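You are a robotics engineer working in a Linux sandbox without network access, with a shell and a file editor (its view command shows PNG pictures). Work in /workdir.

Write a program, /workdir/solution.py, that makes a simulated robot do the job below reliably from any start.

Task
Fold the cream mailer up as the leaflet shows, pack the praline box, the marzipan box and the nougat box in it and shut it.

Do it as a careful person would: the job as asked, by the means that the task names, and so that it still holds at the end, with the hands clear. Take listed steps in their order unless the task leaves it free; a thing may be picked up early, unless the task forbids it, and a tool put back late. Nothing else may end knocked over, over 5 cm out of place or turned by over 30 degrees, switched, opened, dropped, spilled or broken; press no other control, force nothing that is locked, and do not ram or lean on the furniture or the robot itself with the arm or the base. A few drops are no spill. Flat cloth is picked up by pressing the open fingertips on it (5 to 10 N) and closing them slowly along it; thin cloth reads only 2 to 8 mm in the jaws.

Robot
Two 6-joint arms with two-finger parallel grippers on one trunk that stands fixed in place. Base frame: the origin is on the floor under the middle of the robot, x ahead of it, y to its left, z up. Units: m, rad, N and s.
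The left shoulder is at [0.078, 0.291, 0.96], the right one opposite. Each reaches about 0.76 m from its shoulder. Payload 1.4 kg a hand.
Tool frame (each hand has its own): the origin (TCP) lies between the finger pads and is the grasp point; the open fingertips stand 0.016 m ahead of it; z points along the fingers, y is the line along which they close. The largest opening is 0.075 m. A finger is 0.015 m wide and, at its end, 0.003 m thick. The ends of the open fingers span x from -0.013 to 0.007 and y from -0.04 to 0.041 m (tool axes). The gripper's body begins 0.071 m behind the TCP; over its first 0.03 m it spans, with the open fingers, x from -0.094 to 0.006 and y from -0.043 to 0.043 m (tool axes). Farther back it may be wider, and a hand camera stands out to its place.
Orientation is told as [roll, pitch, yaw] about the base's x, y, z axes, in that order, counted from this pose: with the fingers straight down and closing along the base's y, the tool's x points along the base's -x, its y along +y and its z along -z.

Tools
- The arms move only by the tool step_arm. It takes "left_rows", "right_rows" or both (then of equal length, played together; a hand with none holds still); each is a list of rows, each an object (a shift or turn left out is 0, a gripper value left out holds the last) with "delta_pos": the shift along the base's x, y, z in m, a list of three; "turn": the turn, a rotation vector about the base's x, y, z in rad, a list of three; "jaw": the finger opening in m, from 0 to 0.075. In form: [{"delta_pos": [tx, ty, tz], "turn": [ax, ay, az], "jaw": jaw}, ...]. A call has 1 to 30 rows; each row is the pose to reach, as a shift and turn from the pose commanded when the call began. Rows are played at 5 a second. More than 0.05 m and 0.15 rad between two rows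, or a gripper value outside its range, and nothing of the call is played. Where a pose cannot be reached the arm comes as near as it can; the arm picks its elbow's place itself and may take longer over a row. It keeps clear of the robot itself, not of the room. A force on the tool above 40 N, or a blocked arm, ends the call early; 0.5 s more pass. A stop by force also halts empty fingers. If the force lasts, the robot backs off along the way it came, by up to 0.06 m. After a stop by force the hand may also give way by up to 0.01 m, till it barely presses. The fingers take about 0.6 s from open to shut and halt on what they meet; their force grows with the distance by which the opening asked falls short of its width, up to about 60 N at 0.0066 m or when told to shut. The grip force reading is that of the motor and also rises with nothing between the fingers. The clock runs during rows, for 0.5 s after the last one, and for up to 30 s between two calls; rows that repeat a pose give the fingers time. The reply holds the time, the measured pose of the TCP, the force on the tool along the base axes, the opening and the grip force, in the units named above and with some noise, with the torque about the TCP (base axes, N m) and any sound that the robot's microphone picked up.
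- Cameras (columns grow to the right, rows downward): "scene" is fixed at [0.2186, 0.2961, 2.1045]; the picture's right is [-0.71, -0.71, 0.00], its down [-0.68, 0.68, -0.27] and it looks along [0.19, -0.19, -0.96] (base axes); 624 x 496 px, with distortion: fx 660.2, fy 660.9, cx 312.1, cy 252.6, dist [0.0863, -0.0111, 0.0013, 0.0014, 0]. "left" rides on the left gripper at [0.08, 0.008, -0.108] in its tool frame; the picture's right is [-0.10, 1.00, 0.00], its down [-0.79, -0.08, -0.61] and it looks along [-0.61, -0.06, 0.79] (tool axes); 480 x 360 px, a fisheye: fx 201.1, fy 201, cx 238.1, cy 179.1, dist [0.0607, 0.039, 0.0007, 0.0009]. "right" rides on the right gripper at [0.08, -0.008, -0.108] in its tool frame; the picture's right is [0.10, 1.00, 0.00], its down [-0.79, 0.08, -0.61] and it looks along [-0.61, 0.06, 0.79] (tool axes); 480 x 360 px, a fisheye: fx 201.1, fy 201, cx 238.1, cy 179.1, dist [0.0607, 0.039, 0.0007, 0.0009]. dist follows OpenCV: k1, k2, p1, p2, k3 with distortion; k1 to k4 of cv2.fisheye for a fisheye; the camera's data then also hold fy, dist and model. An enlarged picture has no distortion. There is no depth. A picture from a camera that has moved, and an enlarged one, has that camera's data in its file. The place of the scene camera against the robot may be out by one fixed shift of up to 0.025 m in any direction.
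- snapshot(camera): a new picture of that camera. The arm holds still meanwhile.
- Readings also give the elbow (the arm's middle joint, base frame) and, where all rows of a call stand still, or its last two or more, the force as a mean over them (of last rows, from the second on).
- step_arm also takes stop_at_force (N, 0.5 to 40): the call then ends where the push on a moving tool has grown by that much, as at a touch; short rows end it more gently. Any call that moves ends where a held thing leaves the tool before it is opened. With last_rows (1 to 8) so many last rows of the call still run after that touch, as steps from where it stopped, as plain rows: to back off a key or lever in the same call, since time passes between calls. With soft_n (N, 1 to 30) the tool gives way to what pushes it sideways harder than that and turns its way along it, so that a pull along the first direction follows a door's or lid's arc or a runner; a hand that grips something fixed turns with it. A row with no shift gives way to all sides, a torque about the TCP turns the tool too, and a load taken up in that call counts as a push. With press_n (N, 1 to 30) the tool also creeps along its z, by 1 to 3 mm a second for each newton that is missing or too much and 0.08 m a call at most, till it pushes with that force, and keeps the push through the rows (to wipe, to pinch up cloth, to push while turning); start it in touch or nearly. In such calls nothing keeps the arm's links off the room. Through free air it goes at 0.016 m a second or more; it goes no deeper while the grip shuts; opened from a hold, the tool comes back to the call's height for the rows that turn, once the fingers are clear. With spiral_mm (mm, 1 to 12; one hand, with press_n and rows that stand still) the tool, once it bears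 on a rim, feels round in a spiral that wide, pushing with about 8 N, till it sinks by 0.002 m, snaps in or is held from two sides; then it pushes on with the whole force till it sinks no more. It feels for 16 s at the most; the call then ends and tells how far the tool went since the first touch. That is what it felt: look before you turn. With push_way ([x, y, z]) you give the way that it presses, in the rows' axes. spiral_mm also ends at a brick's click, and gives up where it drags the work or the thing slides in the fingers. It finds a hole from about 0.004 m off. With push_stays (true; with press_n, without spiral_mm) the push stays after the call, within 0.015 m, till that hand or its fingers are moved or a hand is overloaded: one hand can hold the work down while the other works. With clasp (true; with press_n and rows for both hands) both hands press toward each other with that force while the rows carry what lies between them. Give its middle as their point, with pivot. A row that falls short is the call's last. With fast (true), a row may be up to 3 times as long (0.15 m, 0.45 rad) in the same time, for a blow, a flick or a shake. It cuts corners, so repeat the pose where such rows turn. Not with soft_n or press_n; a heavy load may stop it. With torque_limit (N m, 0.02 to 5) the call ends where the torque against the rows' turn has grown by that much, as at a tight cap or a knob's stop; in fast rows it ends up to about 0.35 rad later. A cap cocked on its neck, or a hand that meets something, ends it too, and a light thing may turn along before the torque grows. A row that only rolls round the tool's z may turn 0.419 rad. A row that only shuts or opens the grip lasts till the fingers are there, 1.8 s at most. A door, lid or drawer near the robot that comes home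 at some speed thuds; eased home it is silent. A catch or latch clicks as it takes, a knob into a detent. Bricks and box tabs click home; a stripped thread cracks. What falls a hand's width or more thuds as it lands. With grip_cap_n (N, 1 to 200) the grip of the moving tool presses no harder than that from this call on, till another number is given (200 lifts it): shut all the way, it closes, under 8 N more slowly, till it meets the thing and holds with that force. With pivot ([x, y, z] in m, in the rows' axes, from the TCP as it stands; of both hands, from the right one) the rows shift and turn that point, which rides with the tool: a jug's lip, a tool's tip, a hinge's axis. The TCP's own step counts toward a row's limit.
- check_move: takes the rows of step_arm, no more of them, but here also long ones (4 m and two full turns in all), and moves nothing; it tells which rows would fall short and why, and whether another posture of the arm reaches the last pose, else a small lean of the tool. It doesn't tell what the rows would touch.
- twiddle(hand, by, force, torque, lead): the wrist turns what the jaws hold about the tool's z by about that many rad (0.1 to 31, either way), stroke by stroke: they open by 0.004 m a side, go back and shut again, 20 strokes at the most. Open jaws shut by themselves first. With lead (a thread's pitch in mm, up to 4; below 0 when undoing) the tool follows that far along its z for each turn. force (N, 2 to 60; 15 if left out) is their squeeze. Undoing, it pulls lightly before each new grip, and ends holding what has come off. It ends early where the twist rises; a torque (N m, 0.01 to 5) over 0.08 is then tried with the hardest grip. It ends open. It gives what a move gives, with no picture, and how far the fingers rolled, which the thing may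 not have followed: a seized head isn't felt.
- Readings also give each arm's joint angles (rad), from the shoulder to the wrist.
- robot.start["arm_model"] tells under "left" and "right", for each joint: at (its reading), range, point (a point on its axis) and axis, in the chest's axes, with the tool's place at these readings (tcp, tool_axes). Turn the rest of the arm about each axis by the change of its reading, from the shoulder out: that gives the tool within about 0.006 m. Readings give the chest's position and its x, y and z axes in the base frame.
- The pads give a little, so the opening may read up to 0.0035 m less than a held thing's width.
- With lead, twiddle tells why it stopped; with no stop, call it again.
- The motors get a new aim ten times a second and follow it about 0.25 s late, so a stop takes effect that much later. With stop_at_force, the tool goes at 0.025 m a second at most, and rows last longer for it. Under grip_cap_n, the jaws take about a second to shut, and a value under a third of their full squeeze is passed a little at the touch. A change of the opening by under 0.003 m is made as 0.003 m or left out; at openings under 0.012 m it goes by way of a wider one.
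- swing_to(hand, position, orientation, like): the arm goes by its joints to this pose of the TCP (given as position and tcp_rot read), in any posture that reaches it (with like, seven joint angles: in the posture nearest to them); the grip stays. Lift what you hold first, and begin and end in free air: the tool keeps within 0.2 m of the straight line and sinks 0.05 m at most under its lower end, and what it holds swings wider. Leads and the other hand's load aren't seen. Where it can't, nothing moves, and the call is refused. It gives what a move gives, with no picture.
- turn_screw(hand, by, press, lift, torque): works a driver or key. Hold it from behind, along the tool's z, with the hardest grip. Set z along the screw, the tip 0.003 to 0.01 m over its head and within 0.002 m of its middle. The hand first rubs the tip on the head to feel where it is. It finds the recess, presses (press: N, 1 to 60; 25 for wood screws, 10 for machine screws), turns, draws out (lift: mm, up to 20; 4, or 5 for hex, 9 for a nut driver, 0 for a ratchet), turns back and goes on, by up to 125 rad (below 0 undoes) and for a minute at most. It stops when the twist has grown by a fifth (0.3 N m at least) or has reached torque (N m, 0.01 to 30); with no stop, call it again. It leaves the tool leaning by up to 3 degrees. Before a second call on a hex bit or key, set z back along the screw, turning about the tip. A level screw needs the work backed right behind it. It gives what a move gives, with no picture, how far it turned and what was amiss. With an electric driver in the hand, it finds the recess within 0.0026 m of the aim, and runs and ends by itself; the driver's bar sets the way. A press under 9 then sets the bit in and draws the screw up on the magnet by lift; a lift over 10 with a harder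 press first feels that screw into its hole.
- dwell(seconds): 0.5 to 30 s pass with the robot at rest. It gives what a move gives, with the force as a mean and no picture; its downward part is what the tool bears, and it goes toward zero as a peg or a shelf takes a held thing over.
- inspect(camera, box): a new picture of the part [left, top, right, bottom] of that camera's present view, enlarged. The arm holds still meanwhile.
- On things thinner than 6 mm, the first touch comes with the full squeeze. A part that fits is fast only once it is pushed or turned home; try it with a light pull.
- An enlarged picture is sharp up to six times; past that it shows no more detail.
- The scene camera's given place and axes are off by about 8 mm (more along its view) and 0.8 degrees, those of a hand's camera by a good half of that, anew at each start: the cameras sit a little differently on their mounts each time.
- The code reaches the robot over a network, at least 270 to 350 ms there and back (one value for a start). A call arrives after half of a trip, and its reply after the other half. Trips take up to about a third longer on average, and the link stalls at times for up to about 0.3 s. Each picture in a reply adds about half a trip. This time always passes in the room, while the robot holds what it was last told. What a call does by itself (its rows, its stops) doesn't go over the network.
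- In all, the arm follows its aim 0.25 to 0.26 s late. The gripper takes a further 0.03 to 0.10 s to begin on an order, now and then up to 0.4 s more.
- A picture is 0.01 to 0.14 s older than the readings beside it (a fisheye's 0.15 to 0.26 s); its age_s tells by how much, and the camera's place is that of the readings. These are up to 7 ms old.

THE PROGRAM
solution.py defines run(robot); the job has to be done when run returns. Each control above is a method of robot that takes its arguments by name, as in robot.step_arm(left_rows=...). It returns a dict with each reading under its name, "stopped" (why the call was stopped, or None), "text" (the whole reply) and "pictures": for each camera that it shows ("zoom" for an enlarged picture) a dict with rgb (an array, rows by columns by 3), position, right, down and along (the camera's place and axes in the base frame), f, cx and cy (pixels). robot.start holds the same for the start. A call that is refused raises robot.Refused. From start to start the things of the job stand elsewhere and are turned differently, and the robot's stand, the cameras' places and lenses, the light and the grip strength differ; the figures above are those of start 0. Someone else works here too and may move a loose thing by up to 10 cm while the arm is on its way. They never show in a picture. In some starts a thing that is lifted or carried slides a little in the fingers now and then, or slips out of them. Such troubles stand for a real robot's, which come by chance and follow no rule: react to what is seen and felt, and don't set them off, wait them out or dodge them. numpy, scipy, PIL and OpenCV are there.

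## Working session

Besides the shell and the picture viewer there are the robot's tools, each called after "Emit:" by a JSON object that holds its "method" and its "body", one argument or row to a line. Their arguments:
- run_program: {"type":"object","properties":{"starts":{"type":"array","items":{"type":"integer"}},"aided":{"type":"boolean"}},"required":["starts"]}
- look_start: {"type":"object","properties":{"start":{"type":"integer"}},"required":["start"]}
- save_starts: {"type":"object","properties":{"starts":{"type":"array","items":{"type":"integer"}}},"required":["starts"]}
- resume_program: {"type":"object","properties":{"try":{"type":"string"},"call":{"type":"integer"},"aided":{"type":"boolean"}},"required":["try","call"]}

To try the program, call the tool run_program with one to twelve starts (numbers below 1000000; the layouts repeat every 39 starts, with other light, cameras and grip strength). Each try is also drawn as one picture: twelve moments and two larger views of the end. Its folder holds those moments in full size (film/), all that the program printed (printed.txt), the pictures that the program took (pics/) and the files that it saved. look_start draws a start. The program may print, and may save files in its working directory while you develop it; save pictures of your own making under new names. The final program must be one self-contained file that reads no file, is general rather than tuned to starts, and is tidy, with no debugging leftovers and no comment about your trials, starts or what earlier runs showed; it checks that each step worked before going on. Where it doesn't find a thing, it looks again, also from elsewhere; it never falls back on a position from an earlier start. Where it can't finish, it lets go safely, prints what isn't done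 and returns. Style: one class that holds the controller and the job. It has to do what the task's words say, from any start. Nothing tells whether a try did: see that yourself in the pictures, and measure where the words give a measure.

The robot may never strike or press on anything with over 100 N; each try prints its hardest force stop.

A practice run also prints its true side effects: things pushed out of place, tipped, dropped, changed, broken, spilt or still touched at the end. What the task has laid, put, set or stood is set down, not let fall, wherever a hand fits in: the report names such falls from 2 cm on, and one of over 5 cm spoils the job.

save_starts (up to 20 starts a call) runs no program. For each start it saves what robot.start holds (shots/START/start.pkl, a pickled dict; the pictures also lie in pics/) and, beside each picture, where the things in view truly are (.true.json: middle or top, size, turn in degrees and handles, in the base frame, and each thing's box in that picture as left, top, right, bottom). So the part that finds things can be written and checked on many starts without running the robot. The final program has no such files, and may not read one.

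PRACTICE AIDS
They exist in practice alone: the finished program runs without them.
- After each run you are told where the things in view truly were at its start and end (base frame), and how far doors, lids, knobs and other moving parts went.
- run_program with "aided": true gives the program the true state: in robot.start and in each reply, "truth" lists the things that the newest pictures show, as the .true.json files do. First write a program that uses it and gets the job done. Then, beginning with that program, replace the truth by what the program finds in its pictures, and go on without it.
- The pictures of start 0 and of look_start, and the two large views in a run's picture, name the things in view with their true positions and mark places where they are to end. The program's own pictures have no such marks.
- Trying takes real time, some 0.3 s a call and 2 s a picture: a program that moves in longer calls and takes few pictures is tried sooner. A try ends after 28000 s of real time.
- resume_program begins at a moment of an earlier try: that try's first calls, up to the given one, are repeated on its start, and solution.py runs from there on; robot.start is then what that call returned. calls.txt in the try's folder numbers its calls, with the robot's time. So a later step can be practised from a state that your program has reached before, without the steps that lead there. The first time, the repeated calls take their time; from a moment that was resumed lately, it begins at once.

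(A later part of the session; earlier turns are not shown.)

```bash
cd /workdir; sed -n 1,480p dev/job.py
```

```text
"""Fold the mailer as its leaflet shows, pack the three treat boxes and shut it."""
from itertools import product

import cv2
import numpy as np
from scipy.spatial import cKDTree
from scipy.spatial.transform import Rotation, Slerp

HANDS = ("left", "right")
TABLE = 0.72
UP = np.array([0.0, 0.0, 1.0])
TIP = np.array([0.0, 0.0, 0.016])
DOWNWARD = np.diag([-1.0, 1.0, -1.0])
JOINTS = [0, 1, 3, 4, 5, 6]
STIFFNESS = np.array([80.0, 80.0, 80.0, 12.0, 10.0, 10.0])
FRICTION_LAG = np.array([4.0, 13.0, 8.0, 10.0, 9.0, 7.0]) * 1e-3
UNSEEN_GIVE = np.array([0.0, 0.0, 0.0, 0.01, 0.01, 0.01])
HALF_CARD = 0.0015
OTHER = {"left": "right", "right": "left"}
SIGN = {"left": -1, "right": 1}
SIDE = (" outer", " top", " inner")
EARS = (" front ear", " back ear")
OPEN = 0.03
FLOOR_SPOTS = sorted(product((0, -30, 30, -60, 60), (0, -22, 22, -42, 42)), key=lambda spot: np.hypot(*spot))
HOLD_WAYS = sorted(product((0, -30, 30, -60, 60, -90, 90, -120, 120), (0, 12, -12, 23, -23, 33, -33), (0, -10, -20, -30, 10)),
                   key=lambda way: np.hypot(*way[1:]))
# Rolling a side up: its three creases' angles, the finger's distance down the inner wall, the hand's lean.
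SIDE_ROLL = ((14, 3, 3, 47, 55), (40, 8, 8, 46, 50), (65, 8, 8, 44, 44), (90, 12, 8, 42, 35), (90, 44, 13, 42, 24),
             (90, 74, 14, 42, 12), (90, 86, 30, 42, 6), (90, 90, 50, 43, 2), (90, 88, 72, 45, 0))
ELASTIC = 11.0
KEPT = 0.6
SLIP = 0.45
YIELD = 18.0
EAR_PEAK = 156.0
LID_GIVE = 9.0

g=lambda v:','.join(f'{x:.0f}' for x in v)


def turn(vector):
    return cv2.Rodrigues(np.asarray(vector, float))[0]


def turn_of(matrix):
    return Rotation.from_matrix(matrix).as_rotvec()


def unit(vector):
    return vector / np.linalg.norm(vector, axis=-1, keepdims=True)


def sind(angle):
    return np.sin(np.radians(angle))


def cosd(angle):
    return np.cos(np.radians(angle))


def make_panels():
    """The blank in mm, u to the right and v toward the lid: parent, hinge point, hinge axis, outline."""
    def whole(half):
        return half + [(-u, v) for u, v in half[::-1]]

    notch = [(11 * cosd(a), -117.8 + 11 * sind(a)) for a in (0, 30, 60)]
    tuck = [(73.5, 221.2), (73.5, 258.4), (71.8, 266.6), (67, 273.9), (59.6, 278.8), (51.3, 280.4)]
    ear = [(85, 57.8), (133.1, 57.8), (137.2, 62), (137.2, 100), (111.7, 114.3), (85, 115.6)]
    outer = [(88.3, 54.3), (95, 56), (153, 56), (153, -56), (95, -56), (88.3, -54.3)]
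    top = [(151.3, 52), (158.1, 52), (158.1, -52), (151.3, -52)]
    inner = [(158.1, 51.6), (221.7, 48.6), (221.7, -48.6), (158.1, -51.6)]
    wing = [(77, 120.6), (85.7, 121.8), (95, 125.2), (105.2, 131.6), (115.6, 141.5), (125, 153),
            (132.9, 165.3), (132.9, 197.3), (77, 217.3)]
    panels = {
        "floor": (None, (0, 0), (1, 0), whole([(88.3, -54), (88.3, 54)])),
        "front": ("floor", (0, -54), (-1, 0), whole([(86.7, -54), (86.7, -117.8)] + notch)),
        "back": ("floor", (0, 54), (1, 0), whole([(86.7, 54), (86.7, 118)])),
        "lid": ("back", (0, 117.4), (1, 0), whole([(78.7, 117.4), (78.7, 222.8)])),
        "tuck": ("lid", (0, 221.2), (1, 0), whole(tuck)),
    }
    for s, side in ((1, "right"), (-1, "left")):
        for name, parent, hinge, outline, flip in (
                ("front ear", "front", 85, ear, -1), ("back ear", "back", 85, ear, 1),
                ("outer", "floor", 88.3, outer, 1), ("top", side + " outer", 151.3, top, 1),
                ("inner", side + " top", 158.1, inner, 1), ("wing", "lid", 77, wing, 1)):
            panels[side + " " + name] = (parent, (s * hinge, 0), (0, -s), [(s * u, flip * v) for u, v in outline])
    return panels


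def outer_edge(name):
    """The way out from a panel's crease, how far its outer edge lies that way, and the crease's point behind its middle."""
    _, hinge, axis, outline = PANELS[name]
    out = np.array([-axis[1], axis[0], 0.0])
    far = (np.array(outline) - hinge) @ out[:2]
    return out, far.max(), np.r_[np.array(outline)[far == far.max()].mean(0), 0] - far.max() * out


def raster(outlines, holes=()):
    mask = np.zeros((960, 1040), np.uint8)
    for value, shapes in ((1, outlines), (0, holes)):
        for shape in shapes:
            cv2.fillPoly(mask, [np.int32((np.array(shape) + [260, 160]) * 32)], value, shift=4)
    return mask


def look_up(table, uv, *index):
    row = np.clip(uv[..., 1] * 2000 + 320.5, 0, 959).astype(int)
    col = np.clip(uv[..., 0] * 2000 + 520.5, 0, 1039).astype(int)
    return table[index + (row, col)]


def covered(mask, uv, *index):
    return look_up(mask, uv, *index) > 0


def make_hand():
    """Points on the shut hand in its own axes, and the side to which each moves as the fingers open."""
    points = []
    for z in (16, 11, 5, -1, -8, -15, -23, -32, -42, -53):
        back = np.interp(z, (-54, -49, -40, -21, 16), (-96, -75, -57, -39, -7))
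        thick = np.interp(z, (-64, -40, -11, 16), (24, 18.6, 6.6, 2))
        points += [(x, s * y, z, s) for x in np.linspace(back, 6.5, 3 + int(-back / 11)) for s in (1, -1) for y in (0, thick)]
    points += [(x, y, z, 0) for x in np.linspace(-96, 6, 8) for y in np.linspace(-46, 46, 7) for z in (-60, -72, -85)
               if z != -72 or abs(y) == 46 or x in (-96, 6)]
    points += [(-44 + 29 * cosd(a), 29 * sind(a), z, 0) for a in range(0, 360, 45) for z in range(-100, -170, -16)]
    points += [(x, 0, -125, 0) for x in range(-10, 70, 12)]
    points += [(85 + x, y, -115 + z, 0) for x in (-18, 18) for y in (-22, 0, 22) for z in (-18, 0, 18)]
    points = np.array(points)
    return points[:, :3] / 1000, np.outer(points[:, 3], (0, 0.5, 0))


def make_edges():
    """Points along the cut edges: panel, place, direction along the edge and direction out of the card."""
    found = []
    for k, outline in [(k, PANELS[name][3]) for k, name in enumerate(NAMES)] + [(0, slot) for slot in SLOTS]:
        corners = np.array(outline, float) / 1000
        for a, b in zip(corners, np.roll(corners, -1, 0)):
            along, count = unit(b - a), round(np.linalg.norm(b - a) / 0.0035)
            for i in range(count):
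                point = a + (b - a) * (i + 0.5) / count
                for out in (along[::-1] * (1, -1), along[::-1] * (-1, 1)):
                    if covered(BLANK, point - 0.0012 * out) and not covered(BLANK, point + 0.0009 * out):
                        found.append((k, *point, 0, *along, 0, *out, 0))
    found = np.array(found)
    return found[:, 0].astype(int), found[:, 1:4], found[:, 4:7], found[:, 7:10]


PANELS = make_panels()
NAMES = list(PANELS)
SLOTS = [[(a * u, b * v) for u, v in ((80.6, 17), (85.6, 17), (85.6, 40.2), (80.6, 40.2))]
         for a in (1, -1) for b in (1, -1)]
HINGES = np.array([np.r_[PANELS[name][1], 0] / 1000 for name in NAMES])
AXES = np.array([np.r_[PANELS[name][2], 0.0] for name in NAMES])
SPRING = np.array([2.4e-3 * np.ptp(np.array(PANELS[name][3]) @ PANELS[name][2]) for name in NAMES])
MASKS = np.array([raster([PANELS[name][3]]) for name in NAMES])
BLANK = raster([PANELS[name][3] for name in NAMES], SLOTS)
GAPS = np.array([np.uint8(np.minimum(cv2.distanceTransform(1 - mask, cv2.DIST_L2, 5), 255)) for mask in MASKS])
HAND, HAND_SIDE = make_hand()
BALL = unit(np.array([p for p in np.ndindex(3, 3, 3) if p.count(1) in (0, 2)]) - 1.0)
PLATFORM = (np.array([-0.1, 0.0, 0.5]), 0.0, np.array([0.262, 0.6, 0.367]))
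EDGE_PANEL, EDGE_POINT, EDGE_ALONG, EDGE_OUT = make_edges()

# What is estimated: each arm's errors (joint offsets, shift and tilt of its base, twist of its camera,
# and the small turn and shift that differ from pose to pose), the mailer's place and each crease's angle.
ARM = {"left": slice(0, 21), "right": slice(21, 42)}
ARM_SPREAD = np.array([0.012, 0.02, 0.02, 0.05, 0.02, 0.06] + [0.007] * 3 + [0.012] * 3 + [0.004] * 3
                      + [0.003] * 3 + [0.001] * 3)
PLACE = slice(42, 45)
FOLD = slice(45, 45 + len(NAMES))
CARRIES = np.eye(len(NAMES), dtype=bool)
for child in range(len(NAMES) - 1, 0, -1):
    CARRIES[NAMES.index(PANELS[NAMES[child]][0])] |= CARRIES[child]


def project(view, points):
    local = (points - view["place"]) @ view["axes"]
    x, y, z = np.moveaxis(local, -1, 0)
    k = view.get("dist")
    if view.get("model") == "fisheye":
        r = np.hypot(x, y) + 1e-12
        t = np.arctan2(r, z)
        gain = t * (1 + k[0] * t ** 2 + k[1] * t ** 4 + k[2] * t ** 6 + k[3] * t ** 8) / r
        x, y = x * gain, y * gain
    else:
        x, y = x / np.maximum(z, 1e-3), y / np.maximum(z, 1e-3)
        if k is not None:
            r2 = np.minimum(x * x + y * y, 2.0)
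            gain = 1 + k[0] * r2 + k[1] * r2 ** 2 + k[4] * r2 ** 3
            x, y = (x * gain + 2 * k[2] * x * y + k[3] * (r2 + 2 * x * x),
                    y * gain + k[2] * (r2 + 2 * y * y) + 2 * k[3] * x * y)
    return np.stack([view["f"] * x + view["cx"], view.get("fy", view["f"]) * y + view["cy"]], -1)


def sample(image, pixels):
    grid = np.ascontiguousarray(pixels, np.float32).reshape(len(pixels), -1, 2)
    values = cv2.remap(image, grid, None, cv2.INTER_LINEAR, borderMode=cv2.BORDER_REPLICATE)
    return values.reshape(pixels.shape[:-1] + image.shape[2:])


class GiveUp(Exception):
    pass


class MailerJob:
    def __init__(self, robot):
        self.robot = robot
        self.reading = robot.start
        self.state = np.zeros(FOLD.stop)
        self.cov = np.diag(np.r_[ARM_SPREAD, ARM_SPREAD, 1.0, 1.0, 1.0, np.full(len(NAMES), 1e-4)] ** 2)
        self.chain, self.mount, self.lens = {}, {}, {}
        self.sent, self.last, self.jaw, self.trim = {}, {}, {}, {}
        self.blocks = [PLATFORM]
        self.rests = dict.fromkeys(NAMES, 0.0)
        self.held = {}
        self.table_edge = 0.31
        self.lag = {hand: np.array([FRICTION_LAG, FRICTION_LAG]) for hand in HANDS}
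        for hand in HANDS:
            self.learn_arm(hand)
            self.resync(hand)

    # ---- the arms ----

    def learn_arm(self, hand):
        start = self.robot.start
        model, picture = start["arm_model"][hand], start["pictures"][hand]
        chest = np.array(start["chest position"])
        self.chain[hand] = dict(
            at=np.array(model["at"])[JOINTS], limits=np.array(model["range"])[JOINTS],
            points=np.array(model["point"])[JOINTS] + chest, axes=unit(np.array(model["axis"])[JOINTS]),
            tcp=np.array(model["tcp"]) + chest, tool=turn(turn_of(np.array(model["tool_axes"]).T)),
            rest=np.array([0.6 if hand == "left" else -0.6, 0.5, 1.2, 0.8, 1.57, 0.0]))
        place, axes = self.read_pose(hand)
        camera = np.c_[picture["right"], picture["down"], picture["along"]]
        self.mount[hand] = self.lens[hand] = (axes.T @ (picture["position"] - place), turn(turn_of(axes.T @ camera)))

    def read_pose(self, hand):
        axes = Rotation.from_euler("xyz", self.reading[hand + "_tcp_rot"]).as_matrix() @ DOWNWARD
        return np.array(self.reading[hand + "_position"]), axes

    def read_joints(self, hand):
        guess = np.array(self.reading[hand + "_joint angles"])[JOINTS]
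        return self.inverse(hand, *self.read_pose(hand), guess)[0]

    def forward(self, hand, q):
        chain = self.chain[hand]
        rot, shift, points, axes = np.eye(3), np.zeros(3), [], []
        for point, axis, angle in zip(chain["points"], chain["axes"], q - chain["at"]):
            points.append(rot @ point + shift)
            axes.append(rot @ axis)
            rot = rot @ turn(axis * angle)
            shift = points[-1] - rot @ point
        return rot @ chain["tcp"] + shift, rot @ chain["tool"], np.array(points), np.array(axes)

    def inverse(self, hand, place, axes, q):
        limits = self.chain[hand]["limits"]
        for _ in range(40):
            here, rot, points, hinges = self.forward(hand, q)
            error = np.r_[place - here, 0.2 * cv2.Rodrigues(axes @ rot.T)[0].ravel()]
            if np.abs(error).max() < 1e-5:
                break
            jac = np.r_[np.cross(hinges, here - points).T, 0.2 * hinges.T]
            step = jac.T @ np.linalg.solve(jac @ jac.T + 1e-5 * np.eye(6), error)
            q = np.clip(q + step * min(1, 0.4 / np.abs(step).max()), limits[:, 0] - 0.1, limits[:, 1] + 0.1)
        return q, np.linalg.norm(error)

    def sag(self, hand, q):
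        """How far the wrist hangs under the hand's weight without its motors telling."""
        place, axes, points, hinges = self.forward(hand, q)
        return UNSEEN_GIVE * (np.cross(hinges, place + axes @ (-0.03, 0, -0.12) - points) @ (-11 * UP))

    def true_pose(self, hand, q, state=None):
        errors = (self.state if state is None else state)[ARM[hand]]
        place, axes = self.forward(hand, q + errors[:6] + self.sag(hand, q))[:2]
        base, tilt = self.chain[hand]["points"][0], turn(errors[9:12])
        tip = base + tilt @ (place + axes @ TIP - base) + errors[6:9] + errors[18:]
        axes = turn(errors[15:18]) @ tilt @ axes
        return tip - axes @ TIP, axes

    def joints_for(self, hand, place, axes, guess):
        """The readings at which the tool truly has this pose, and whether the arm gets there."""
        errors, limits = self.state[ARM[hand]], self.chain[hand]["limits"]
        base, tilt = self.chain[hand]["points"][0], turn(errors[9:12])
        tip = base + tilt.T @ (place + axes @ TIP - errors[6:9] - errors[18:] - base)
        axes = tilt.T @ turn(-errors[15:18]) @ axes
        q, miss = self.inverse(hand, tip - axes @ TIP, axes, guess + errors[:6])
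        q = q - errors[:6] - self.sag(hand, q)
        return q, miss < 1e-3 and (q > limits[:, 0] + 0.02).all() and (q < limits[:, 1] - 0.02).all()

    def pose(self, hand):
        return self.true_pose(hand, self.read_joints(hand))

    def resync(self, hand):
        self.sent[hand] = self.read_pose(hand)
        self.last[hand] = dict(q=self.read_joints(hand), jaw=self.reading[hand + "_width"], at=TIP, load=np.zeros(6),
                               way=np.zeros(6))
        self.jaw[hand], self.trim[hand] = self.last[hand]["jaw"], np.zeros(6)

    def plan(self, hand, aims, pace):
        """Rows of joint readings that lead through the aims: straight lines, or by the joints for a swing."""
        rows = [self.last[hand]]
        for aim in aims:
            old = rows[-1]
            place, axes = self.true_pose(hand, old["q"])
            at, load, jaw = aim.get("at", TIP), aim.get("load", np.zeros(6)), aim.get("jaw", old["jaw"])
            start = place + axes @ at
            end, twist = aim.get("point", start), turn_of(aim.get("axes", axes) @ axes.T)
            step = aim.get("pace", pace) / 1000
            count = max(np.linalg.norm(end - start) / step, np.linalg.norm(twist) / min(0.11, 0.03 + 4 * step),
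                        np.linalg.norm((load - old["load"])[:3]) / 3, aim.get("rows", 1))
            if aim.get("swing"):
                goal = self.reach(hand, end - aim["axes"] @ at, aim["axes"], self.chain[hand]["rest"])
                count = max(count, np.abs(goal - old["q"]) @ (14, 14, 10, 5, 5, 3) / 1.5, np.abs(goal - old["q"]).max() * 10)
            count = int(np.ceil(count - 1e-6))
            parts = np.arange(1, count + 1) / count
            if aim is aims[-1] and np.linalg.norm(end - start) / count > 0.007:
                parts = np.r_[parts[:-1], 1 - 0.4 / count, 1 - 0.12 / count, 1]
            for part in parts:
                if aim.get("swing"):
                    q = old["q"] + part * (goal - old["q"])
                else:
                    rot = turn(twist * part) @ axes
                    q = self.reach(hand, start + (end - start) * part - rot @ at, rot, rows[-1]["q"])
                rows.append(dict(q=q, at=at, load=old["load"] + (load - old["load"]) * part, folds=aim.get("folds", {}),
                                 jaw=old["jaw"] + (jaw - old["jaw"]) * part if aim.get("ease") else jaw,
                                 way=np.clip(rows[-1]["way"] + (q - rows[-1]["q"]) / 0.0015, -1, 1)))
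        return rows

    def reach(self, hand, place, axes, guess):
        q, possible = self.joints_for(hand, place, axes, guess)
        if not possible:
            raise GiveUp(f"the {hand} hand cannot reach {np.round(place, 3)} {np.round(q, 2)}")
        return q

    def leverage(self, hand, row):
        """How the row's tool point shifts and turns with each joint."""
        place, axes, points, hinges = self.forward(hand, row["q"])
        return np.c_[np.cross(hinges, place + axes @ row["at"] - points), hinges]

    def command(self, hand, row):
        """The pose to ask for so that the soft joints come to the row's readings and push with its load."""
        lag = row["way"] * np.where(row["way"] > 0, *self.lag[hand])
        give = self.leverage(hand, row) @ row["load"] / STIFFNESS
        q = row["q"] + give / max(1, np.abs(give).max() / 0.15) + lag + self.trim[hand]
        limits = self.chain[hand]["limits"]
        return self.forward(hand, np.clip(q, limits[:, 0] + 0.01, limits[:, 1] - 0.01))[:2]

    def force(self, hand):
        """The force that the tool exerts, from how far the joints stay behind their command."""
        row, q = self.last[hand], self.read_joints(hand)
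        behind = self.inverse(hand, *self.sent[hand], q)[0] - q - row["way"] * np.where(row["way"] > 0, *self.lag[hand])
        weight = 1 / FRICTION_LAG
        return np.linalg.lstsq(self.leverage(hand, dict(row, q=q))[:, :3] * (weight / STIFFNESS)[:, None], behind * weight)[0]

    def move(self, ways, pace=30, trimmed=False, **options):
        """Play each hand's aims; pace is the longest step of a row in mm. False if the arms were stopped."""
        plans = {hand: self.plan(hand, aims, pace) for hand, aims in ways.items()}
        length, poses, steps = max(map(len, plans.values())), dict(self.sent), []
        for hand, rows in plans.items():
            rows += rows[-1:] * (length - len(rows))
            self.trim[hand] = self.trim[hand] * trimmed
        for i in range(1, length):
            before, poses = poses, {hand: self.command(hand, rows[i]) for hand, rows in plans.items()}
            gaps = {hand: (poses[hand][0] - before[hand][0], turn_of(poses[hand][1] @ before[hand][1].T)) for hand in plans}
            parts = 1 + int(max(max(np.linalg.norm(shift) / 0.046, np.linalg.norm(twist) / 0.14) for shift, twist in gaps.values()))
            for part in np.arange(1, parts + 1) / parts:
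                steps.append({hand: (before[hand][0] + part * shift, turn(part * twist) @ before[hand][1], plans[hand][i])
                              for hand, (shift, twist) in gaps.items()})
        steps.append(steps[-1])
        return all(self.play(steps[first:first + 30], options) for first in range(0, len(steps), 30))

    def travel(self, ways, pace=30):
        """Move through free air, and learn from where the joints come to rest how much they stick."""
        before = {hand: self.last[hand]["q"] for hand in ways}
        if not self.move(ways, pace):
            return False
        for hand in ways:
            row = self.last[hand]
            short = (row["q"] - self.read_joints(hand)) * row["way"]
            for j in np.flatnonzero(((row["q"] - before[hand]) * row["way"] > 0.04) & (np.abs(row["way"]) == 1)):
                shares = (0.4, 0.2) if row["way"][j] > 0 else (0.2, 0.4)
                self.lag[hand][:, j] = np.clip(self.lag[hand][:, j] + np.multiply(shares, np.clip(short[j], -0.01, 0.01)), 0, 0.03)
        return True

    def correct(self, hand, firm=None):
        """Trim the commands by what the joints fall short, except along a firm contact. Gives the miss in mm."""
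        row = self.last[hand]
        short, lever = row["q"] - self.read_joints(hand), self.leverage(hand, row)[:, :3]
        if firm is not None:
            torque = lever @ firm
            short -= torque / STIFFNESS * (torque @ short) / (torque @ (torque / STIFFNESS))
        self.trim[hand] = np.clip(self.trim[hand] + short, -3 / STIFFNESS - 0.01, 3 / STIFFNESS + 0.01)
        return np.linalg.norm(short @ lever) * 1000

    def steer(self, hand, aims, chunk=3, pace=8, within=2.0, tries=3, trimmed=False):
        """Lead one hand through the aims in short stretches, correcting it by its readings."""
        for first in range(0, len(aims), chunk):
            stretch = aims[first:first + chunk]
            if not self.move({hand: stretch}, pace, trimmed or first > 0):
                return False
            miss = self.correct(hand, stretch[-1].get("firm"))
        for _ in range(tries):
            if miss < within:
                break
            if not self.move({hand: [dict(aims[-1], swing=False, rows=1)]}, pace, True):
                return False
            miss = self.correct(hand, aims[-1].get("firm"))
        return True

    def play(self, steps, options):
        calls = {}
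        for hand in steps[0]:
            (origin, basis), calls[hand + "_rows"] = self.sent[hand], []
            for place, axes, row in (step[hand] for step in steps):
                order = dict(delta_pos=(place - origin).tolist(), turn=turn_of(axes @ basis.T).tolist())
                if abs(row["jaw"] - self.jaw[hand]) >= 0.003:
                    order["jaw"] = self.jaw[hand] = float(row["jaw"])
                calls[hand + "_rows"].append(order)
                self.sent[hand], self.last[hand] = (place, axes), dict(row, folds={})
                self.set_folds(row.get("folds", {}))
        self.reading = self.robot.step_arm(**calls, **options)
        halted = [hand for hand in HANDS if self.reading["stopped"] or f"{hand} hand out of reach" in self.reading["text"]]
        for hand in halted:
            self.resync(hand)
        return not halted

    # ---- the mailer's own frame: mm, u to its right, v toward its lid, heights above the table ----

    def fold(self, name):
        return np.degrees(self.state[FOLD][NAMES.index(name)])

    def set_folds(self, folds):
        for name, angle in folds.items():
            self.state[FOLD][NAMES.index(name)] = np.radians(angle)

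    def basis(self):
        return turn(UP * self.state[PLACE][2])

    def world(self, point):
        return np.r_[self.state[PLACE][:2], TABLE] + self.basis() @ point / 1000

    def local(self, point):
        return (point - np.r_[self.state[PLACE][:2], TABLE]) @ self.basis() * 1000

    @staticmethod
    def attitude(heading=0.0, lean_u=0.0, lean_v=0.0):
        """Fingers down with the camera in front, turned by the heading, then the wrist leant toward u and v."""
        down = np.array([[0.0, -1.0, 0.0], [-1.0, 0.0, 0.0], [0.0, 0.0, -1.0]])
        return turn(np.radians([-lean_v, lean_u, 0])) @ turn(UP * np.radians(heading)) @ down

    def within_reach(self, hand, point, axes, spare=0.3):
        """These tool axes, leant toward the arm's shoulder as far as it takes to leave the elbow bent."""
        tip, basis, chain = self.world(np.array(point, float)), self.basis(), self.chain[hand]
        across = unit(np.cross(tip - chain["points"][0], UP))
        for lean in np.radians(np.arange(0, 50, 2)):
            leant = turn(across * lean) @ basis @ axes
            q, possible = self.joints_for(hand, tip - leant @ TIP, leant, chain["rest"])
            if possible and q[2] > chain["limits"][2, 0] + spare:
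                return basis.T @ leant
        raise GiveUp(f"the {hand} hand cannot reach {np.round(tip, 3)}")

    def aim(self, point, axes=None, jaw=None, force=(0, 0, 0), torque=(0, 0, 0), at=(0, 0, 16), **more):
        """A waypoint: the tool's point `at` is to be at this point and exert this force and torque."""
        basis = self.basis()
        more.update(point=self.world(point), at=np.array(at) / 1000, load=np.r_[basis @ force, basis @ torque])
        if axes is not None:
            more["axes"] = basis @ axes
        if "firm" in more:
            more["firm"] = basis @ more["firm"]
        if jaw is not None:
            more["jaw"] = jaw / 1000
        return more

    # ---- seeing ----

    def frames(self, state=None):
        """Rotation and shift that carry each panel from the flat drawing to where it is."""
        state = self.state if state is None else state
        x, y, yaw = state[PLACE]
        rots, shifts = [turn(UP * yaw)], [np.array([x, y, TABLE + HALF_CARD])]
        for name, angle in zip(NAMES[1:], state[FOLD][1:]):
            parent, hinge, axis, _ = PANELS[name]
```

```bash
cd /workdir; sed -n 480,960p dev/job.py
```

```text
            parent, hinge, axis, _ = PANELS[name]
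            k, hinge, fold = NAMES.index(parent), np.r_[hinge, 0] / 1000, turn(np.r_[axis, 0] * angle)
            rots.append(rots[k] @ fold)
            shifts.append(shifts[k] + rots[k] @ (hinge - fold @ hinge))
        return np.array(rots), np.array(shifts)

    def make_view(self, camera, picture):
        view = dict(picture, hand=camera if camera in HANDS else None, place=np.array(picture["position"]),
                    axes=turn(turn_of(np.c_[picture["right"], picture["down"], picture["along"]])))
        view["smooth"] = cv2.GaussianBlur(picture["rgb"].astype(np.float32), (0, 0), 0.7)
        if view["hand"]:
            axes = view["axes"] @ self.mount[camera][1].T
            view["q"] = self.inverse(camera, view["place"] - axes @ self.mount[camera][0], axes, self.last[camera]["q"])[0]
            view["jaw"] = self.reading[camera + "_width"]
            view["place"], view["axes"] = self.camera_pose(view, self.state)
        return view

    def snap(self, camera):
        return self.make_view(camera, self.robot.snapshot(camera=camera)["pictures"][camera])

    def camera_pose(self, view, state):
        hand = view["hand"]
        place, axes = self.true_pose(hand, view["q"], state)
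        twisted = axes @ turn(state[ARM[hand]][12:15])
        return place + axes @ TIP + twisted @ (self.lens[hand][0] - TIP), twisted @ self.lens[hand][1]

    def seat_camera(self, hand, views):
        """Find how the camera sits on the hand from the outline of the open fingers."""
        outline = []
        for s in (1, -1):
            outline += [(6.5, s * (37.5 + np.interp(z, (-40, -11, 16), (18.6, 6.6, 1.9))), z, 0, s, 0.3)
                        for z in range(13, -41, -2)]
            outline += [(np.interp(z, (-21, 0, 16), (-31.6, -18.1, -4.6)), s * 37.5, z, 0, -s, 0)
                        for z in np.arange(13, -21, -1.5)]
            outline += [(6.5, s * y, 14.5, 0, 0, 1) for y in (38.2, 38.5, 38.8, 39.1)]
        points, outward = np.split(np.array(outline) / 1000, 2, axis=1)
        image = np.mean([view["smooth"].max(2) for view in views], 0)
        prior, change = 1 / np.array([0.005] * 3 + [0.004] * 3) ** 2, np.zeros(6)

        def seated(change):
            return self.mount[hand][0] + change[3:], turn(change[:3]) @ self.mount[hand][1]

        def pixels(change, points):
            return project(dict(views[0], **dict(zip(("place", "axes"), seated(change)))), points)

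        shifts = np.stack(np.meshgrid(*[np.arange(-0.018, 0.0181, 0.0015)] * 3), -1).reshape(-1, 1, 3)
        inner, outer = (np.log(sample(image, pixels(change, points + d * outward - shifts)) + 15) for d in (-1.5, 1.5))
        change[3:] = shifts[np.argmax(np.minimum(outer - inner, 0.5).mean(1))]
        for reach in (4, 3, 2, 2):
            seen = pixels(change, points)
            normal, steps = unit(pixels(change, points + outward) - seen), np.arange(-reach - 1, reach + 1.1, 0.25)
            line = sample(image, seen[:, None] + steps[:, None] * normal[:, None])
            rise, steps = line[:, 8:] - line[:, :-8], steps[4:-4]
            best = np.argmax(rise / np.sqrt(line[:, :-8] + 20) * np.exp(-0.5 * (steps / (reach + 1)) ** 2), 1)
            found, clear, scale = seen + steps[best, None] * normal, rise.max(1) > 20, max(reach / 4, 0.4)
            for _ in range(3):
                miss, *nudged = [((pixels(change + d, points) - found) * normal).sum(1)
                                 for d in np.r_[np.zeros((1, 6)), np.eye(6) * 1e-5]]
                jac, weight = (nudged - miss) / 1e-5, clear / (1 + (miss / scale) ** 2) ** 2 / scale ** 2 / 6
                change -= np.linalg.solve(jac * weight @ jac.T + np.diag(prior), jac @ (weight * miss) + prior * change)
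        self.lens[hand] = seated(change)
        return np.mean(clear & (np.abs(miss) < 1))

    def edge_points(self, rots, shifts, eye, pick=slice(None)):
        """The cut edges on the faces that the eye sees, with their directions along and out of the card."""
        rot = rots[EDGE_PANEL[pick]]
        points, along, out = (np.einsum("nij,nj->ni", rot, a[pick]) for a in (EDGE_POINT, EDGE_ALONG, EDGE_OUT))
        points += shifts[EDGE_PANEL[pick]]
        face = rot[:, :, 2] * np.sign(np.einsum("ni,ni->n", rot[:, :, 2], eye - points))[:, None]
        return points + HALF_CARD * face, along, out, face

    @staticmethod
    def crossings(rots, shifts, eye, points):
        """For each panel and point, how far along the line from the eye to the point the panel is met."""
        origin = np.einsum("kji,kj->ki", rots, eye - shifts)[:, None]
        rays = np.einsum("kji,nj->kni", rots, points - eye)
        far = -origin[..., 2] / np.where(np.abs(rays[..., 2]) < 1e-9, 1e-9, rays[..., 2])
        inside = covered(MASKS, origin[..., :2] + far[..., None] * rays[..., :2], np.arange(len(rots))[:, None])
        return np.where(inside & (far > 0), far, np.inf)

    def match_edges(self, view, state, reach):
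        rots, shifts = self.frames(state)
        points, along, out, _ = self.edge_points(rots, shifts, view["place"])
        met = self.crossings(rots, shifts, view["place"], points)
        met[EDGE_PANEL, np.arange(len(points))] = np.inf
        seen = project(view, points)
        normal = unit((project(view, points + 0.001 * along) - seen)[:, ::-1] * (1, -1))
        side = ((project(view, points + 0.001 * out) - seen) * normal).sum(1)
        normal *= np.sign(side)[:, None]
        rows, cols = view["rgb"].shape[:2]
        pick = np.flatnonzero((met.min(0) > 0.99) & (seen > 3).all(1) & (seen < (cols - 4, rows - 4)).all(1)
                              & (np.abs(side) > 0.12))
        if len(pick) == 0:
            return pick, seen[pick], normal[pick], 0
        steps = np.arange(-reach - 2, reach + 2.1, 0.5)
        line = sample(view["smooth"], seen[pick, None] + steps[:, None] * normal[pick, None])
        blue, steps, index = line[..., 2], steps[2:-2], np.arange(len(pick))
        drop = blue[:, :-4] - blue[:, 4:]
        pale = (blue[:, :-4] + 4) / (line[:, :-4, 0] + 8) > 0.5
        strength = drop / (blue[:, :-4] + 15) * pale
        best = np.clip(np.argmax(strength * np.exp(-0.5 * (steps / (reach + 1)) ** 2), 1), 1, len(steps) - 2)
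        for _ in range(2):
            best = np.clip(best + np.argmax([drop[index, best + d] for d in (-1, 0, 1)], 0) - 1, 1, len(steps) - 2)
        a, b, c = (drop[index, best + d] for d in (-1, 0, 1))
        offset = steps[best] + 0.5 * np.clip(0.5 * (a - c) / np.minimum(a - 2 * b + c, -1e-3), -1, 1)
        good = strength[index, best] > 0.12
        return pick[good], (seen[pick] + offset[:, None] * normal[pick])[good], normal[pick][good], len(pick)

    def edge_system(self, view, state, match):
        """Distances of the model's edges from the matched ones in pixels, and their derivatives."""
        pick, found, normal, _ = match
        rots, shifts = self.frames(state)
        points = self.edge_points(rots, shifts, view["place"], pick)[0]
        seen = project(view, points)
        slope = np.stack([((project(view, points + d) - seen) * normal).sum(1) for d in np.eye(3) * 1e-5], 1) / 1e-5
        jac = np.zeros((len(pick), len(state)))
        jac[:, PLACE] = np.c_[slope[:, :2], np.cross(points - shifts[0], slope)[:, 2]]
        for k, name in enumerate(NAMES[1:], 1):
            hinge = rots[k] @ np.r_[PANELS[name][1], 0] / 1000 + shifts[k]
            axis = rots[k] @ np.r_[PANELS[name][2], 0]
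            jac[:, FOLD.start + k] = np.cross(points - hinge, slope) @ axis * CARRIES[k][EDGE_PANEL[pick]]
        jac[:, ARM[view["hand"]]] = -np.c_[np.cross(points - view["place"], slope), slope] @ view["twists"]
        return ((seen - found) * normal).sum(1), jac

    def camera_twists(self, view, state):
        place, axes = self.camera_pose(view, state)
        moved = [self.camera_pose(view, state + d) for d in np.eye(len(state))[ARM[view["hand"]]] * 1e-4]
        return np.array([np.r_[cv2.Rodrigues(r @ axes.T)[0].ravel(), p - place] for p, r in moved]).T / 1e-4

    def loosen(self, shift=0.0, yaw=0.0, **folds):
        """Allow for what may have moved since the last picture, in mm and degrees."""
        spread = np.zeros(len(self.state))
        spread[PLACE] = shift / 1000, shift / 1000, np.radians(yaw)
        self.cov += np.diag(spread ** 2)

    def track(self, views, reaches=(8, 5, 3, 2, 2)):
        """Refine the whole estimate on these pictures; gives the share of the expected edges that fit."""
        mean, cov = self.state.copy(), self.cov.copy()
        for view in views:
            block = np.arange(len(mean))[ARM[view["hand"]]]
            mean[block[15:]] = cov[block[15:]] = cov[:, block[15:]] = 0
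            cov[block, block] += (ARM_SPREAD * np.where(np.arange(21) < 15, 0.02, 1)) ** 2
        state, prior = mean.copy(), np.linalg.inv(cov)
        for reach in reaches:
            for view in views:
                view["place"], view["axes"] = self.camera_pose(view, state)
                view["twists"] = self.camera_twists(view, state)
            matches, scale = [self.match_edges(view, state, reach) for view in views], max(reach / 4, 0.6)
            for _ in range(3):
                info, pull, misses = prior.copy(), prior @ (state - mean), []
                for view, match in zip(views, matches):
                    view["place"], view["axes"] = self.camera_pose(view, state)
                    miss, jac = self.edge_system(view, state, match)
                    weight = 1 / (1 + (miss / scale) ** 2) ** 2 / (2.5 * scale) ** 2
                    info += jac.T * weight @ jac
                    pull += jac.T @ (weight * miss)
                    misses.append(miss)
                state -= np.linalg.solve(info, pull)
        self.state, self.cov = state, np.linalg.inv(info)
        return (np.abs(np.concatenate(misses)) < 1).sum() / max(1, sum(match[3] for match in matches))

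    def top_view(self, view, height, pitch):
        """The picture as a map of the level plane at this height, and where the map is seen."""
        xs, ys = np.arange(0.06, 0.86, pitch), np.arange(-0.56, 0.72, pitch)
        points = np.stack(np.broadcast_arrays(xs[None], ys[:, None], height), -1)
        pixels, rays = project(view, points), unit(points - view["place"])
        rows, cols = view["rgb"].shape[:2]
        seen = (rays @ view["axes"][:, 2] > 0.35) & (rays[..., 2] < -0.3)
        seen &= (pixels > 1).all(-1) & (pixels < (cols - 2, rows - 2)).all(-1)
        return sample(view["smooth"], pixels), seen, points

    def search_blank(self, view):
        """Best match of the blank's outline with the pale card on the wood: score and place."""
        pitch, size = 0.005, 65
        colour, seen, points = self.top_view(view, TABLE, pitch)
        pale = np.log((colour[..., 2] + 6) / (colour[..., 0] + 6))
        seen &= colour.max(-1) > 60
        if seen.sum() < 2000:
            return 0.0, np.zeros(3)
        low, high = np.percentile(pale[seen], (20, 85))
        middle = low + max(0.5 * (high - low), 0.3)
        evidence = np.float32(np.clip((pale - middle) / 0.15, -1, 1) * seen)
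        evidence = cv2.copyMakeBorder(evidence, size, size, size, size, cv2.BORDER_CONSTANT)
        offsets = np.stack(np.meshgrid(*[np.arange(-size, size + 1) * pitch] * 2), -1)
        best = (0.0, np.zeros(3))
        for yaw in np.radians(np.arange(-180, 180, 4)):
            card = np.uint8(covered(BLANK, offsets @ turn(UP * yaw)[:2, :2]))
            around = cv2.dilate(card, np.ones((11, 11))) - card
            rim = card - cv2.erode(card, np.ones((11, 11)))
            inside = cv2.matchTemplate(evidence, np.float32((card + 2 * rim) / (card + 2 * rim).sum()), cv2.TM_CCORR)
            outside = cv2.matchTemplate(evidence, np.float32(around / around.sum()), cv2.TM_CCORR)
            score = np.maximum(inside, 0) * np.maximum(-outside, 0)
            row, col = np.unravel_index(score.argmax(), score.shape)
            if score[row, col] > best[0]:
                best = (float(score[row, col]), np.r_[points[row, col, :2], yaw])
        return best

    # ---- keeping clear ----

    def scene(self, folds, place=None, tip=("front", 0.0)):
        """The panels' frames with these crease angles, at this place, with the floor tipped up about a crease."""
        state = self.state.copy()
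        state[PLACE] = state[PLACE] if place is None else place
        for name, angle in folds.items():
            state[FOLD][NAMES.index(name)] = np.radians(angle)
        (rots, shifts), k = self.frames(state), NAMES.index(tip[0])
        hinge, rot = rots[0] @ HINGES[k] + shifts[0], turn(-np.radians(tip[1]) * rots[0] @ AXES[k])
        return rot @ rots, hinge + (shifts - hinge) @ rot.T

    def body(self, hand, q, jaw):
        """Points on the hand and the forearm."""
        place, axes = self.true_pose(hand, q)
        joints = self.forward(hand, q)[2]
        centres = np.r_[np.linspace(joints[2], joints[3], 6), joints[4:]]
        return np.r_[place + (HAND + jaw * HAND_SIDE) @ axes.T, (centres[:, None] + 0.042 * BALL).reshape(-1, 3)]

    def obstacle(self, hand):
        return cKDTree(self.body(hand, self.last[hand]["q"], self.last[hand]["jaw"]))

    def room(self, points, scene, touch, other):
        """The least spare distance in mm. touch tells, by panel, how much of the fingers may meet it."""
        rots, shifts = scene
        reach = np.r_[(TIP[2] - HAND[:, 2]) * 1000, np.full(len(points) - len(HAND), 1e3)]
        local = (points - shifts[:, None]) @ rots
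        gaps = np.hypot(look_up(GAPS, local, np.arange(len(NAMES))[:, None]) / 2, local[..., 2] * 1000) - 5
        for name in touch.keys() & NAMES:
            gaps[NAMES.index(name), reach < touch[name]] = np.inf
        spare = [gaps.min(), (points[reach >= touch.get("table", 0), 2].min() - TABLE) * 1000 - 4]
        for centre, yaw, half in self.blocks:
            spare.append((np.abs((points - centre) @ turn(UP * yaw)) - half).max(1).min() * 1000 - 8)
        if other is not None:
            spare.append(other.query(points[::2], distance_upper_bound=0.06)[0].min() * 1000 - 22)
        return min(spare)

    def slack(self, hand, q):
        """How far the joints are from their stops, on a scale like that of the room."""
        limits = self.chain[hand]["limits"]
        return 70 * (np.minimum(q - limits[:, 0], limits[:, 1] - q) - (0.1, 0.1, 0.2, 0.08, 0.15, 0.08)).min()

    def rehearse(self, hand, aims, other=None, least=0.0):
        """The spare room at each aim, up to the first that cannot be taken, and the arm's points there."""
        q, spares, bodies = self.chain[hand]["rest"], [], []
        for aim in aims:
            place = aim["point"] - aim["axes"] @ aim["at"]
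            glove = place + (HAND + aim["jaw"] * HAND_SIDE) @ aim["axes"].T
            if aim["axes"][2, 2] > 0.35 or self.room(glove, aim["scene"], aim.get("touch", {}), other) < max(least, 0):
                break
            q, possible = self.joints_for(hand, place, aim["axes"], q)
            if not possible or self.slack(hand, q) < 0:
                break
            points = self.body(hand, q, aim["jaw"])
            spare = self.room(points, aim["scene"], aim.get("touch", {}), other)
            if spare < 0:
                break
            spares.append(min(spare, self.slack(hand, q), 12))
            bodies.append(points)
        return spares, bodies

    def go_to(self, hand, aim):
        """Bring the hand to the aim through free air, by the first way that is clear."""
        place, axes = self.true_pose(hand, self.last[hand]["q"])
        scene, other, best = self.scene({}), self.obstacle(OTHER[hand]), (-np.inf, None)
        for rise, fall in ((0, 0), (0, 0.06), (0.06, 0), (0.06, 0.06), (0, 0.13), (0.13, 0), (0.13, 0.13), (0.2, 0.2)):
            way = [dict(point=place + axes @ TIP + rise * UP)] * (rise > 0)
            way += [dict(aim, point=aim["point"] + fall * UP, swing=True)] + [aim] * (fall > 0)
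            try:
                rows = self.plan(hand, way, 30)[1:]
            except GiveUp:
                continue
            spares = [self.room(self.body(hand, row["q"], row["jaw"]), scene, {}, other) for row in rows]
            score = np.minimum(np.array(spares) - np.minimum(np.arange(len(rows)), np.arange(len(rows))[::-1]).clip(0, 3) * 3, 0).sum()
            if score > best[0]:
                best = (score, way)
            if score == 0:
                break
        return self.travel({hand: best[1] or [dict(aim, swing=True)]})

    def park(self, hand):
        """Stand off to the hand's own side, with the camera on the mailer."""
        side = 1 if hand == "left" else -1
        for ahead, aside, height, lean in ((-0.03, 0.19, 0.12, 12), (-0.03, 0.2, 0.16, 25), (0.02, 0.21, 0.16, 0), (-0.06, 0.25, 0.2, 30)):
            point = np.r_[self.state[PLACE][:2] + (ahead, side * aside), TABLE + height]
            aim = dict(point=point, axes=turn(np.radians([-side * 22, -lean, 0])) @ DOWNWARD, at=TIP, jaw=0.075, scene=self.scene({}))
            if self.rehearse(hand, [aim])[0]:
                return self.go_to(hand, aim)
        raise GiveUp(f"the {hand} hand finds no place to look from")

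    # ---- ways of handling the card ----

    def course(self, *stops, step=8):
        """Crease angles in small steps from the present ones through the stops."""
        path = [{name: self.fold(name) for stop in stops for name in stop}]
        for stop in stops:
            start = path[-1]
            count = int(np.ceil(max(abs(angle - start[name]) for name, angle in stop.items()) / step))
            path += [{name: angle + (stop.get(name, angle) - angle) * (i + 1) / count for name, angle in start.items()}
                     for i in range(count)]
        return path

    def at_rest(self, path):
        """Where the creases spring back to after this course."""
        rests = {name: self.rests[name] for name in path[0]}
        for folds in path:
            for name, angle in folds.items():
                way = np.sign(angle - rests[name])
                if abs(angle - rests[name]) > ELASTIC:
                    rests[name] = way * max(way * rests[name], min(way * KEPT * (angle - way * ELASTIC), way * angle - ELASTIC))
        return rests

    def effort(self, name, aim, folds, rests, press):
        """The force and torque at a pinch that hold the creases bent and press the floor on the table."""
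        (rots, shifts), point, rows, wanted = aim["scene"], aim["point"], [], []
        for k in np.flatnonzero(CARRIES[1:, NAMES.index(name)]) + 1:
            hinge, axis = rots[k] @ HINGES[k] + shifts[k], rots[k] @ AXES[k]
            rows.append(np.r_[np.cross(axis, point - hinge), axis] / 0.01)
            bent = folds.get(NAMES[k], self.fold(NAMES[k])) - rests.get(NAMES[k], self.rests[NAMES[k]])
            wanted.append(SPRING[k] * np.radians(np.clip(bent, -YIELD, YIELD)) / 0.01)
        on_floor = np.block([[rots[0].T, np.zeros((3, 3))], [np.cross(rots[0].T, point - shifts[0]), rots[0].T]])
        spread = np.array([2, 2, 2, 0.25, 0.5, 0.15])
        rows = np.r_[rows, on_floor / spread[:, None], np.eye(6)[3:] / 0.4]
        return np.linalg.lstsq(rows, np.r_[wanted, 0, 0, -press / spread[2], np.zeros(6)])[0]

    @staticmethod
    def pinches(name):
        """Ways to pinch a panel: the fingertips' spot and the tool's axes on the flat blank."""
        if name == "lid":
            for s, angle, v, side in product((1, -1), (0, 6, 12, 24, 36), (0.161, 0.169, 0.177), (1, -1)):
                into = -np.array([s * cosd(angle), sind(angle), 0])
                across = side * np.cross(UP, into)
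                yield np.array([s * 0.068, v, 0]), np.c_[across, np.cross(into, across), into]
            return
        _, hinge, axis, outline = PANELS[name]
        outline, mask = np.array(outline) / 1000, MASKS[NAMES.index(name)]
        centre, out = (outline.min(0) + outline.max(0)) / 2, np.array([-axis[1], axis[0]])
        for angle in np.arange(-105, 106, 7.5):
            into = -turn(UP * np.radians(angle)) @ np.r_[out, 0]
            across = np.cross(UP, into)
            for share in (0, -0.14, 0.14, -0.28, 0.28):
                line = centre + across[:2] * share * np.ptp(outline @ across[:2]) - np.outer(np.arange(120) / 1000, into[:2])
                spot = line[np.argmin(covered(mask, line))] + 0.021 * into[:2]
                if covered(mask, spot + 0.008 * BALL[:, :2]).all() and (spot - np.array(hinge) / 1000) @ out > 0.018:
                    for side in (1, -1):
                        yield np.r_[spot, 0], np.c_[side * across, np.cross(into, side * across), into]

    @staticmethod
    def on_panel(name, grasp, scene, jaw=0.0, back=0.0, **more):
        """An aim that rides with a panel, `back` behind the grasp along the fingers."""
        (spot, grip), rot, shift = grasp, scene[0][NAMES.index(name)], scene[1][NAMES.index(name)]
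        return dict(point=rot @ (spot - back * grip[:, 2]) + shift, axes=rot @ grip, at=TIP, jaw=jaw, scene=scene,
                    touch=dict.fromkeys([name] + [side + " wing" for side in HANDS if name == "lid"], 72), **more)

    def find_hold(self, hand, bodies, scenes, spots):
        """Aims for pressing the card down with the shut fingers, clear of the other arm's way, or None."""
        other, best = cKDTree(np.concatenate(bodies + [self.obstacle(OTHER[hand]).data])), (-np.inf, None)
        for spot in spots:
            touch = {name: 14 for name, mask in zip(NAMES, MASKS) if covered(mask, np.array(spot) / 1000 + 0.02 * BALL[:, :2]).any()}
            touch["table"] = 14
            point = self.world(np.r_[spot, 4.0])
            away = (point - self.chain[hand]["points"][0])[:2]
            for way in HOLD_WAYS:
                cost = np.linalg.norm(np.subtract(spot, spots[0])) / 8 + max(0, np.hypot(*way[1:]) - 12) / 2.5
                axes = self.basis() @ self.attitude(*way)
                if 12 - cost <= best[0] or np.linalg.norm(away - 0.2 * axes[:2, 2]) > 0.52:
                    continue
                aim = dict(point=point, axes=axes, at=TIP, jaw=0.0, touch=touch)
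                aims = [dict(aim, scene=scene) for scene in scenes[::-1]] + [dict(aim, point=point + h * UP, scene=scenes[0]) for h in (0.02, 0.05)]
                spares = self.rehearse(hand, aims, other, best[0] + cost)[0]
                if len(spares) == len(aims) and min(spares) - cost > best[0]:
                    best = (min(spares) - cost, aim)
        return best[1]

    def press(self, hand, aim, force):
        self.go_to(hand, dict(aim, point=aim["point"] + 0.05 * UP))
        self.move({hand: [dict(aim, point=aim["point"] + 0.01 * UP), dict(aim, load=np.r_[-force * UP, 0, 0, 0], pace=4)]}, 15)

    def let_go(self, *hands):
        """Take pressing fingers off the card."""
        tips = {hand: place + axes @ TIP for hand in hands for place, axes in [self.pose(hand)]}
        self.move({hand: [dict(point=tip + 0.004 * UP), dict(point=tip + 0.05 * UP)] for hand, tip in tips.items()}, 15)

    def plan_grip(self, hand, name, start, scenes, bodies):
        """The roomiest pinch on this panel that the hand can keep through the scenes, clear of the other arm's way."""
        other, best = cKDTree(np.concatenate(bodies)), (0.0, None)
        for grasp in self.pinches(name):
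            spares, bodies = self.rehearse(hand, [self.on_panel(name, grasp, scene, 0.003) for scene in scenes], other)
            come = len(spares) == len(scenes) and self.bodies(hand, [self.on_panel(name, grasp, start, OPEN, back) for back in (0, 0.022, self.clear_of(name))])
            if come:
                best = max(best, (min(come[0], *spares) + 300 * min(0.065, other.query(bodies[0])[0].min()), grasp), key=lambda way: way[0])
        if best[1] is None:
            raise GiveUp(f"the {hand} hand cannot take the {name}")
        return best[1]

    def plan_pinch(self, hands, name, path, least=None, other=None):
        """Ways to lead the creases along the course by this panel, the farthest and roomiest first."""
        scenes, found = [self.scene(folds) for folds in path], []
        for hand in hands:
            for grasp in self.pinches(name):
                aims = [self.on_panel(name, grasp, scenes[0], OPEN, back) for back in (0, 0.022, 0.045)]
                aims += [self.on_panel(name, grasp, scene, 0.003) for scene in scenes]
                spares, bodies = self.rehearse(hand, aims, other)
                if len(spares) - 3 >= (least or len(path)):
                    found.append((len(spares) - 3, min(spares[:-1]) + np.mean(spares), hand, grasp, bodies))
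        for count, _, hand, grasp, bodies in sorted(found, key=lambda way: way[:2], reverse=True)[:10]:
            rest = self.scene(self.at_rest(path[:count]))
            spares, more = self.rehearse(hand, [self.on_panel(name, grasp, rest, OPEN, back) for back in (0, 0.022, 0.045)], other)
            if len(spares) == 3:
                yield hand, grasp, path[:count], bodies + more, scenes[:count:3] + [scenes[count - 1]]

    def plan_bend(self, hands, name, path, least=None):
        for hand, grasp, path, bodies, scenes in self.plan_pinch(hands, name, path, least):
            hold = self.find_hold(OTHER[hand], bodies, scenes, FLOOR_SPOTS)
            if hold:
                return hand, grasp, hold, path
        return None

    @staticmethod
    def clear_of(name):
        """How far behind a pinch the fingers are clear of the card."""
        return 0.085 if name == "lid" else 0.045

    def pinch(self, hand, name, grasp):
        self.go_to(hand, self.on_panel(name, grasp, self.scene({}), OPEN, self.clear_of(name)))
        self.glance(hand)
        scene = self.scene({})
        self.steer(hand, [self.on_panel(name, grasp, scene, OPEN, back) for back in (self.clear_of(name), 0)], pace=12)
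        self.move({hand: [self.on_panel(name, grasp, scene, 0.008, rows=3, ease=True), self.on_panel(name, grasp, scene, rows=4)]}, trimmed=True)
        self.held[hand] = name, grasp

    def lead(self, hand, path, press=0.0, hold=0):
        """Lead the creases along the course by the pinched panel."""
        (name, grasp), aims = self.held[hand], []
        for count, folds in enumerate(path, 1):
            aim = self.on_panel(name, grasp, self.scene(folds), folds=folds)
            aims.append(dict(aim, load=self.effort(name, aim, folds, self.at_rest(path[:count]), press)))
        self.rests.update(self.at_rest(path))
        return self.move({hand: aims + [dict(aims[-1], rows=2 + 5 * hold)]}, 10)

    def relax(self, hand):
        """Ease the creases back to where they rest."""
        carrying = np.flatnonzero(CARRIES[1:, NAMES.index(self.held[hand][0])]) + 1
        self.lead(hand, self.course({NAMES[k]: self.rests[NAMES[k]] for k in carrying}))

    def tow(self, hand, places):
        """Draw the mailer over the table by the pinched panel."""
        aims = [self.on_panel(*self.held[hand], self.scene({}, place)) for place in places]
        self.move({hand: aims + [dict(aims[-1], rows=2)]}, 15)
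        self.state[PLACE] = places[-1]

    def release(self, hand):
        name, grasp = self.held[hand]
        scene = self.scene({})
        self.move({hand: [self.on_panel(name, grasp, scene, OPEN, rows=4), self.on_panel(name, grasp, scene, OPEN, self.clear_of(name))]}, 12)
        del self.held[hand]

    def bend(self, name, plan, press=0.0, hold=0):
        """Pinch the panel, lead it along the course while the other hand holds the floor, and ease it back."""
        hand, grasp, holder, path = plan
        self.press(OTHER[hand], holder, 12)
        self.pinch(hand, name, grasp)
        self.lead(hand, path, press, hold)
        self.peak(hand, name, path[-1])
        self.relax(hand)
        self.release(hand)
        self.let_go(OTHER[hand])

    # ---- sliding the flat blank ----

    def leeway(self, places):
        """For each place of the mailer, how far it keeps from the things round it, in mm."""
        card = self.edge_points(*self.scene({}, np.zeros(3)), UP, slice(None, None, 4))[0]
        points = (card[:, 0] + 1j * card[:, 1]) * np.exp(1j * places[:, 2:]) + places[:, :2] @ [[1], [1j]]
        spare = (np.minimum(points.real.mean(1) - 0.02, places[:, 0] + 0.03) - self.table_edge) * 1000
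        for centre, yaw, half in self.blocks:
            near = (points - centre[:2] @ [1, 1j]) * np.exp(-1j * yaw)
            beside = np.maximum(np.abs(near.real) - half[0], np.abs(near.imag) - half[1])
            spare = np.minimum(spare, np.maximum(beside, card[:, 2] - centre[2] - half[2]).min(1) * 1000)
        return spare

    def suppose(self, places, plan):
        """The first of these places at which the plan can be made, and that plan."""
        state, last = self.state.copy(), dict(self.last)
```

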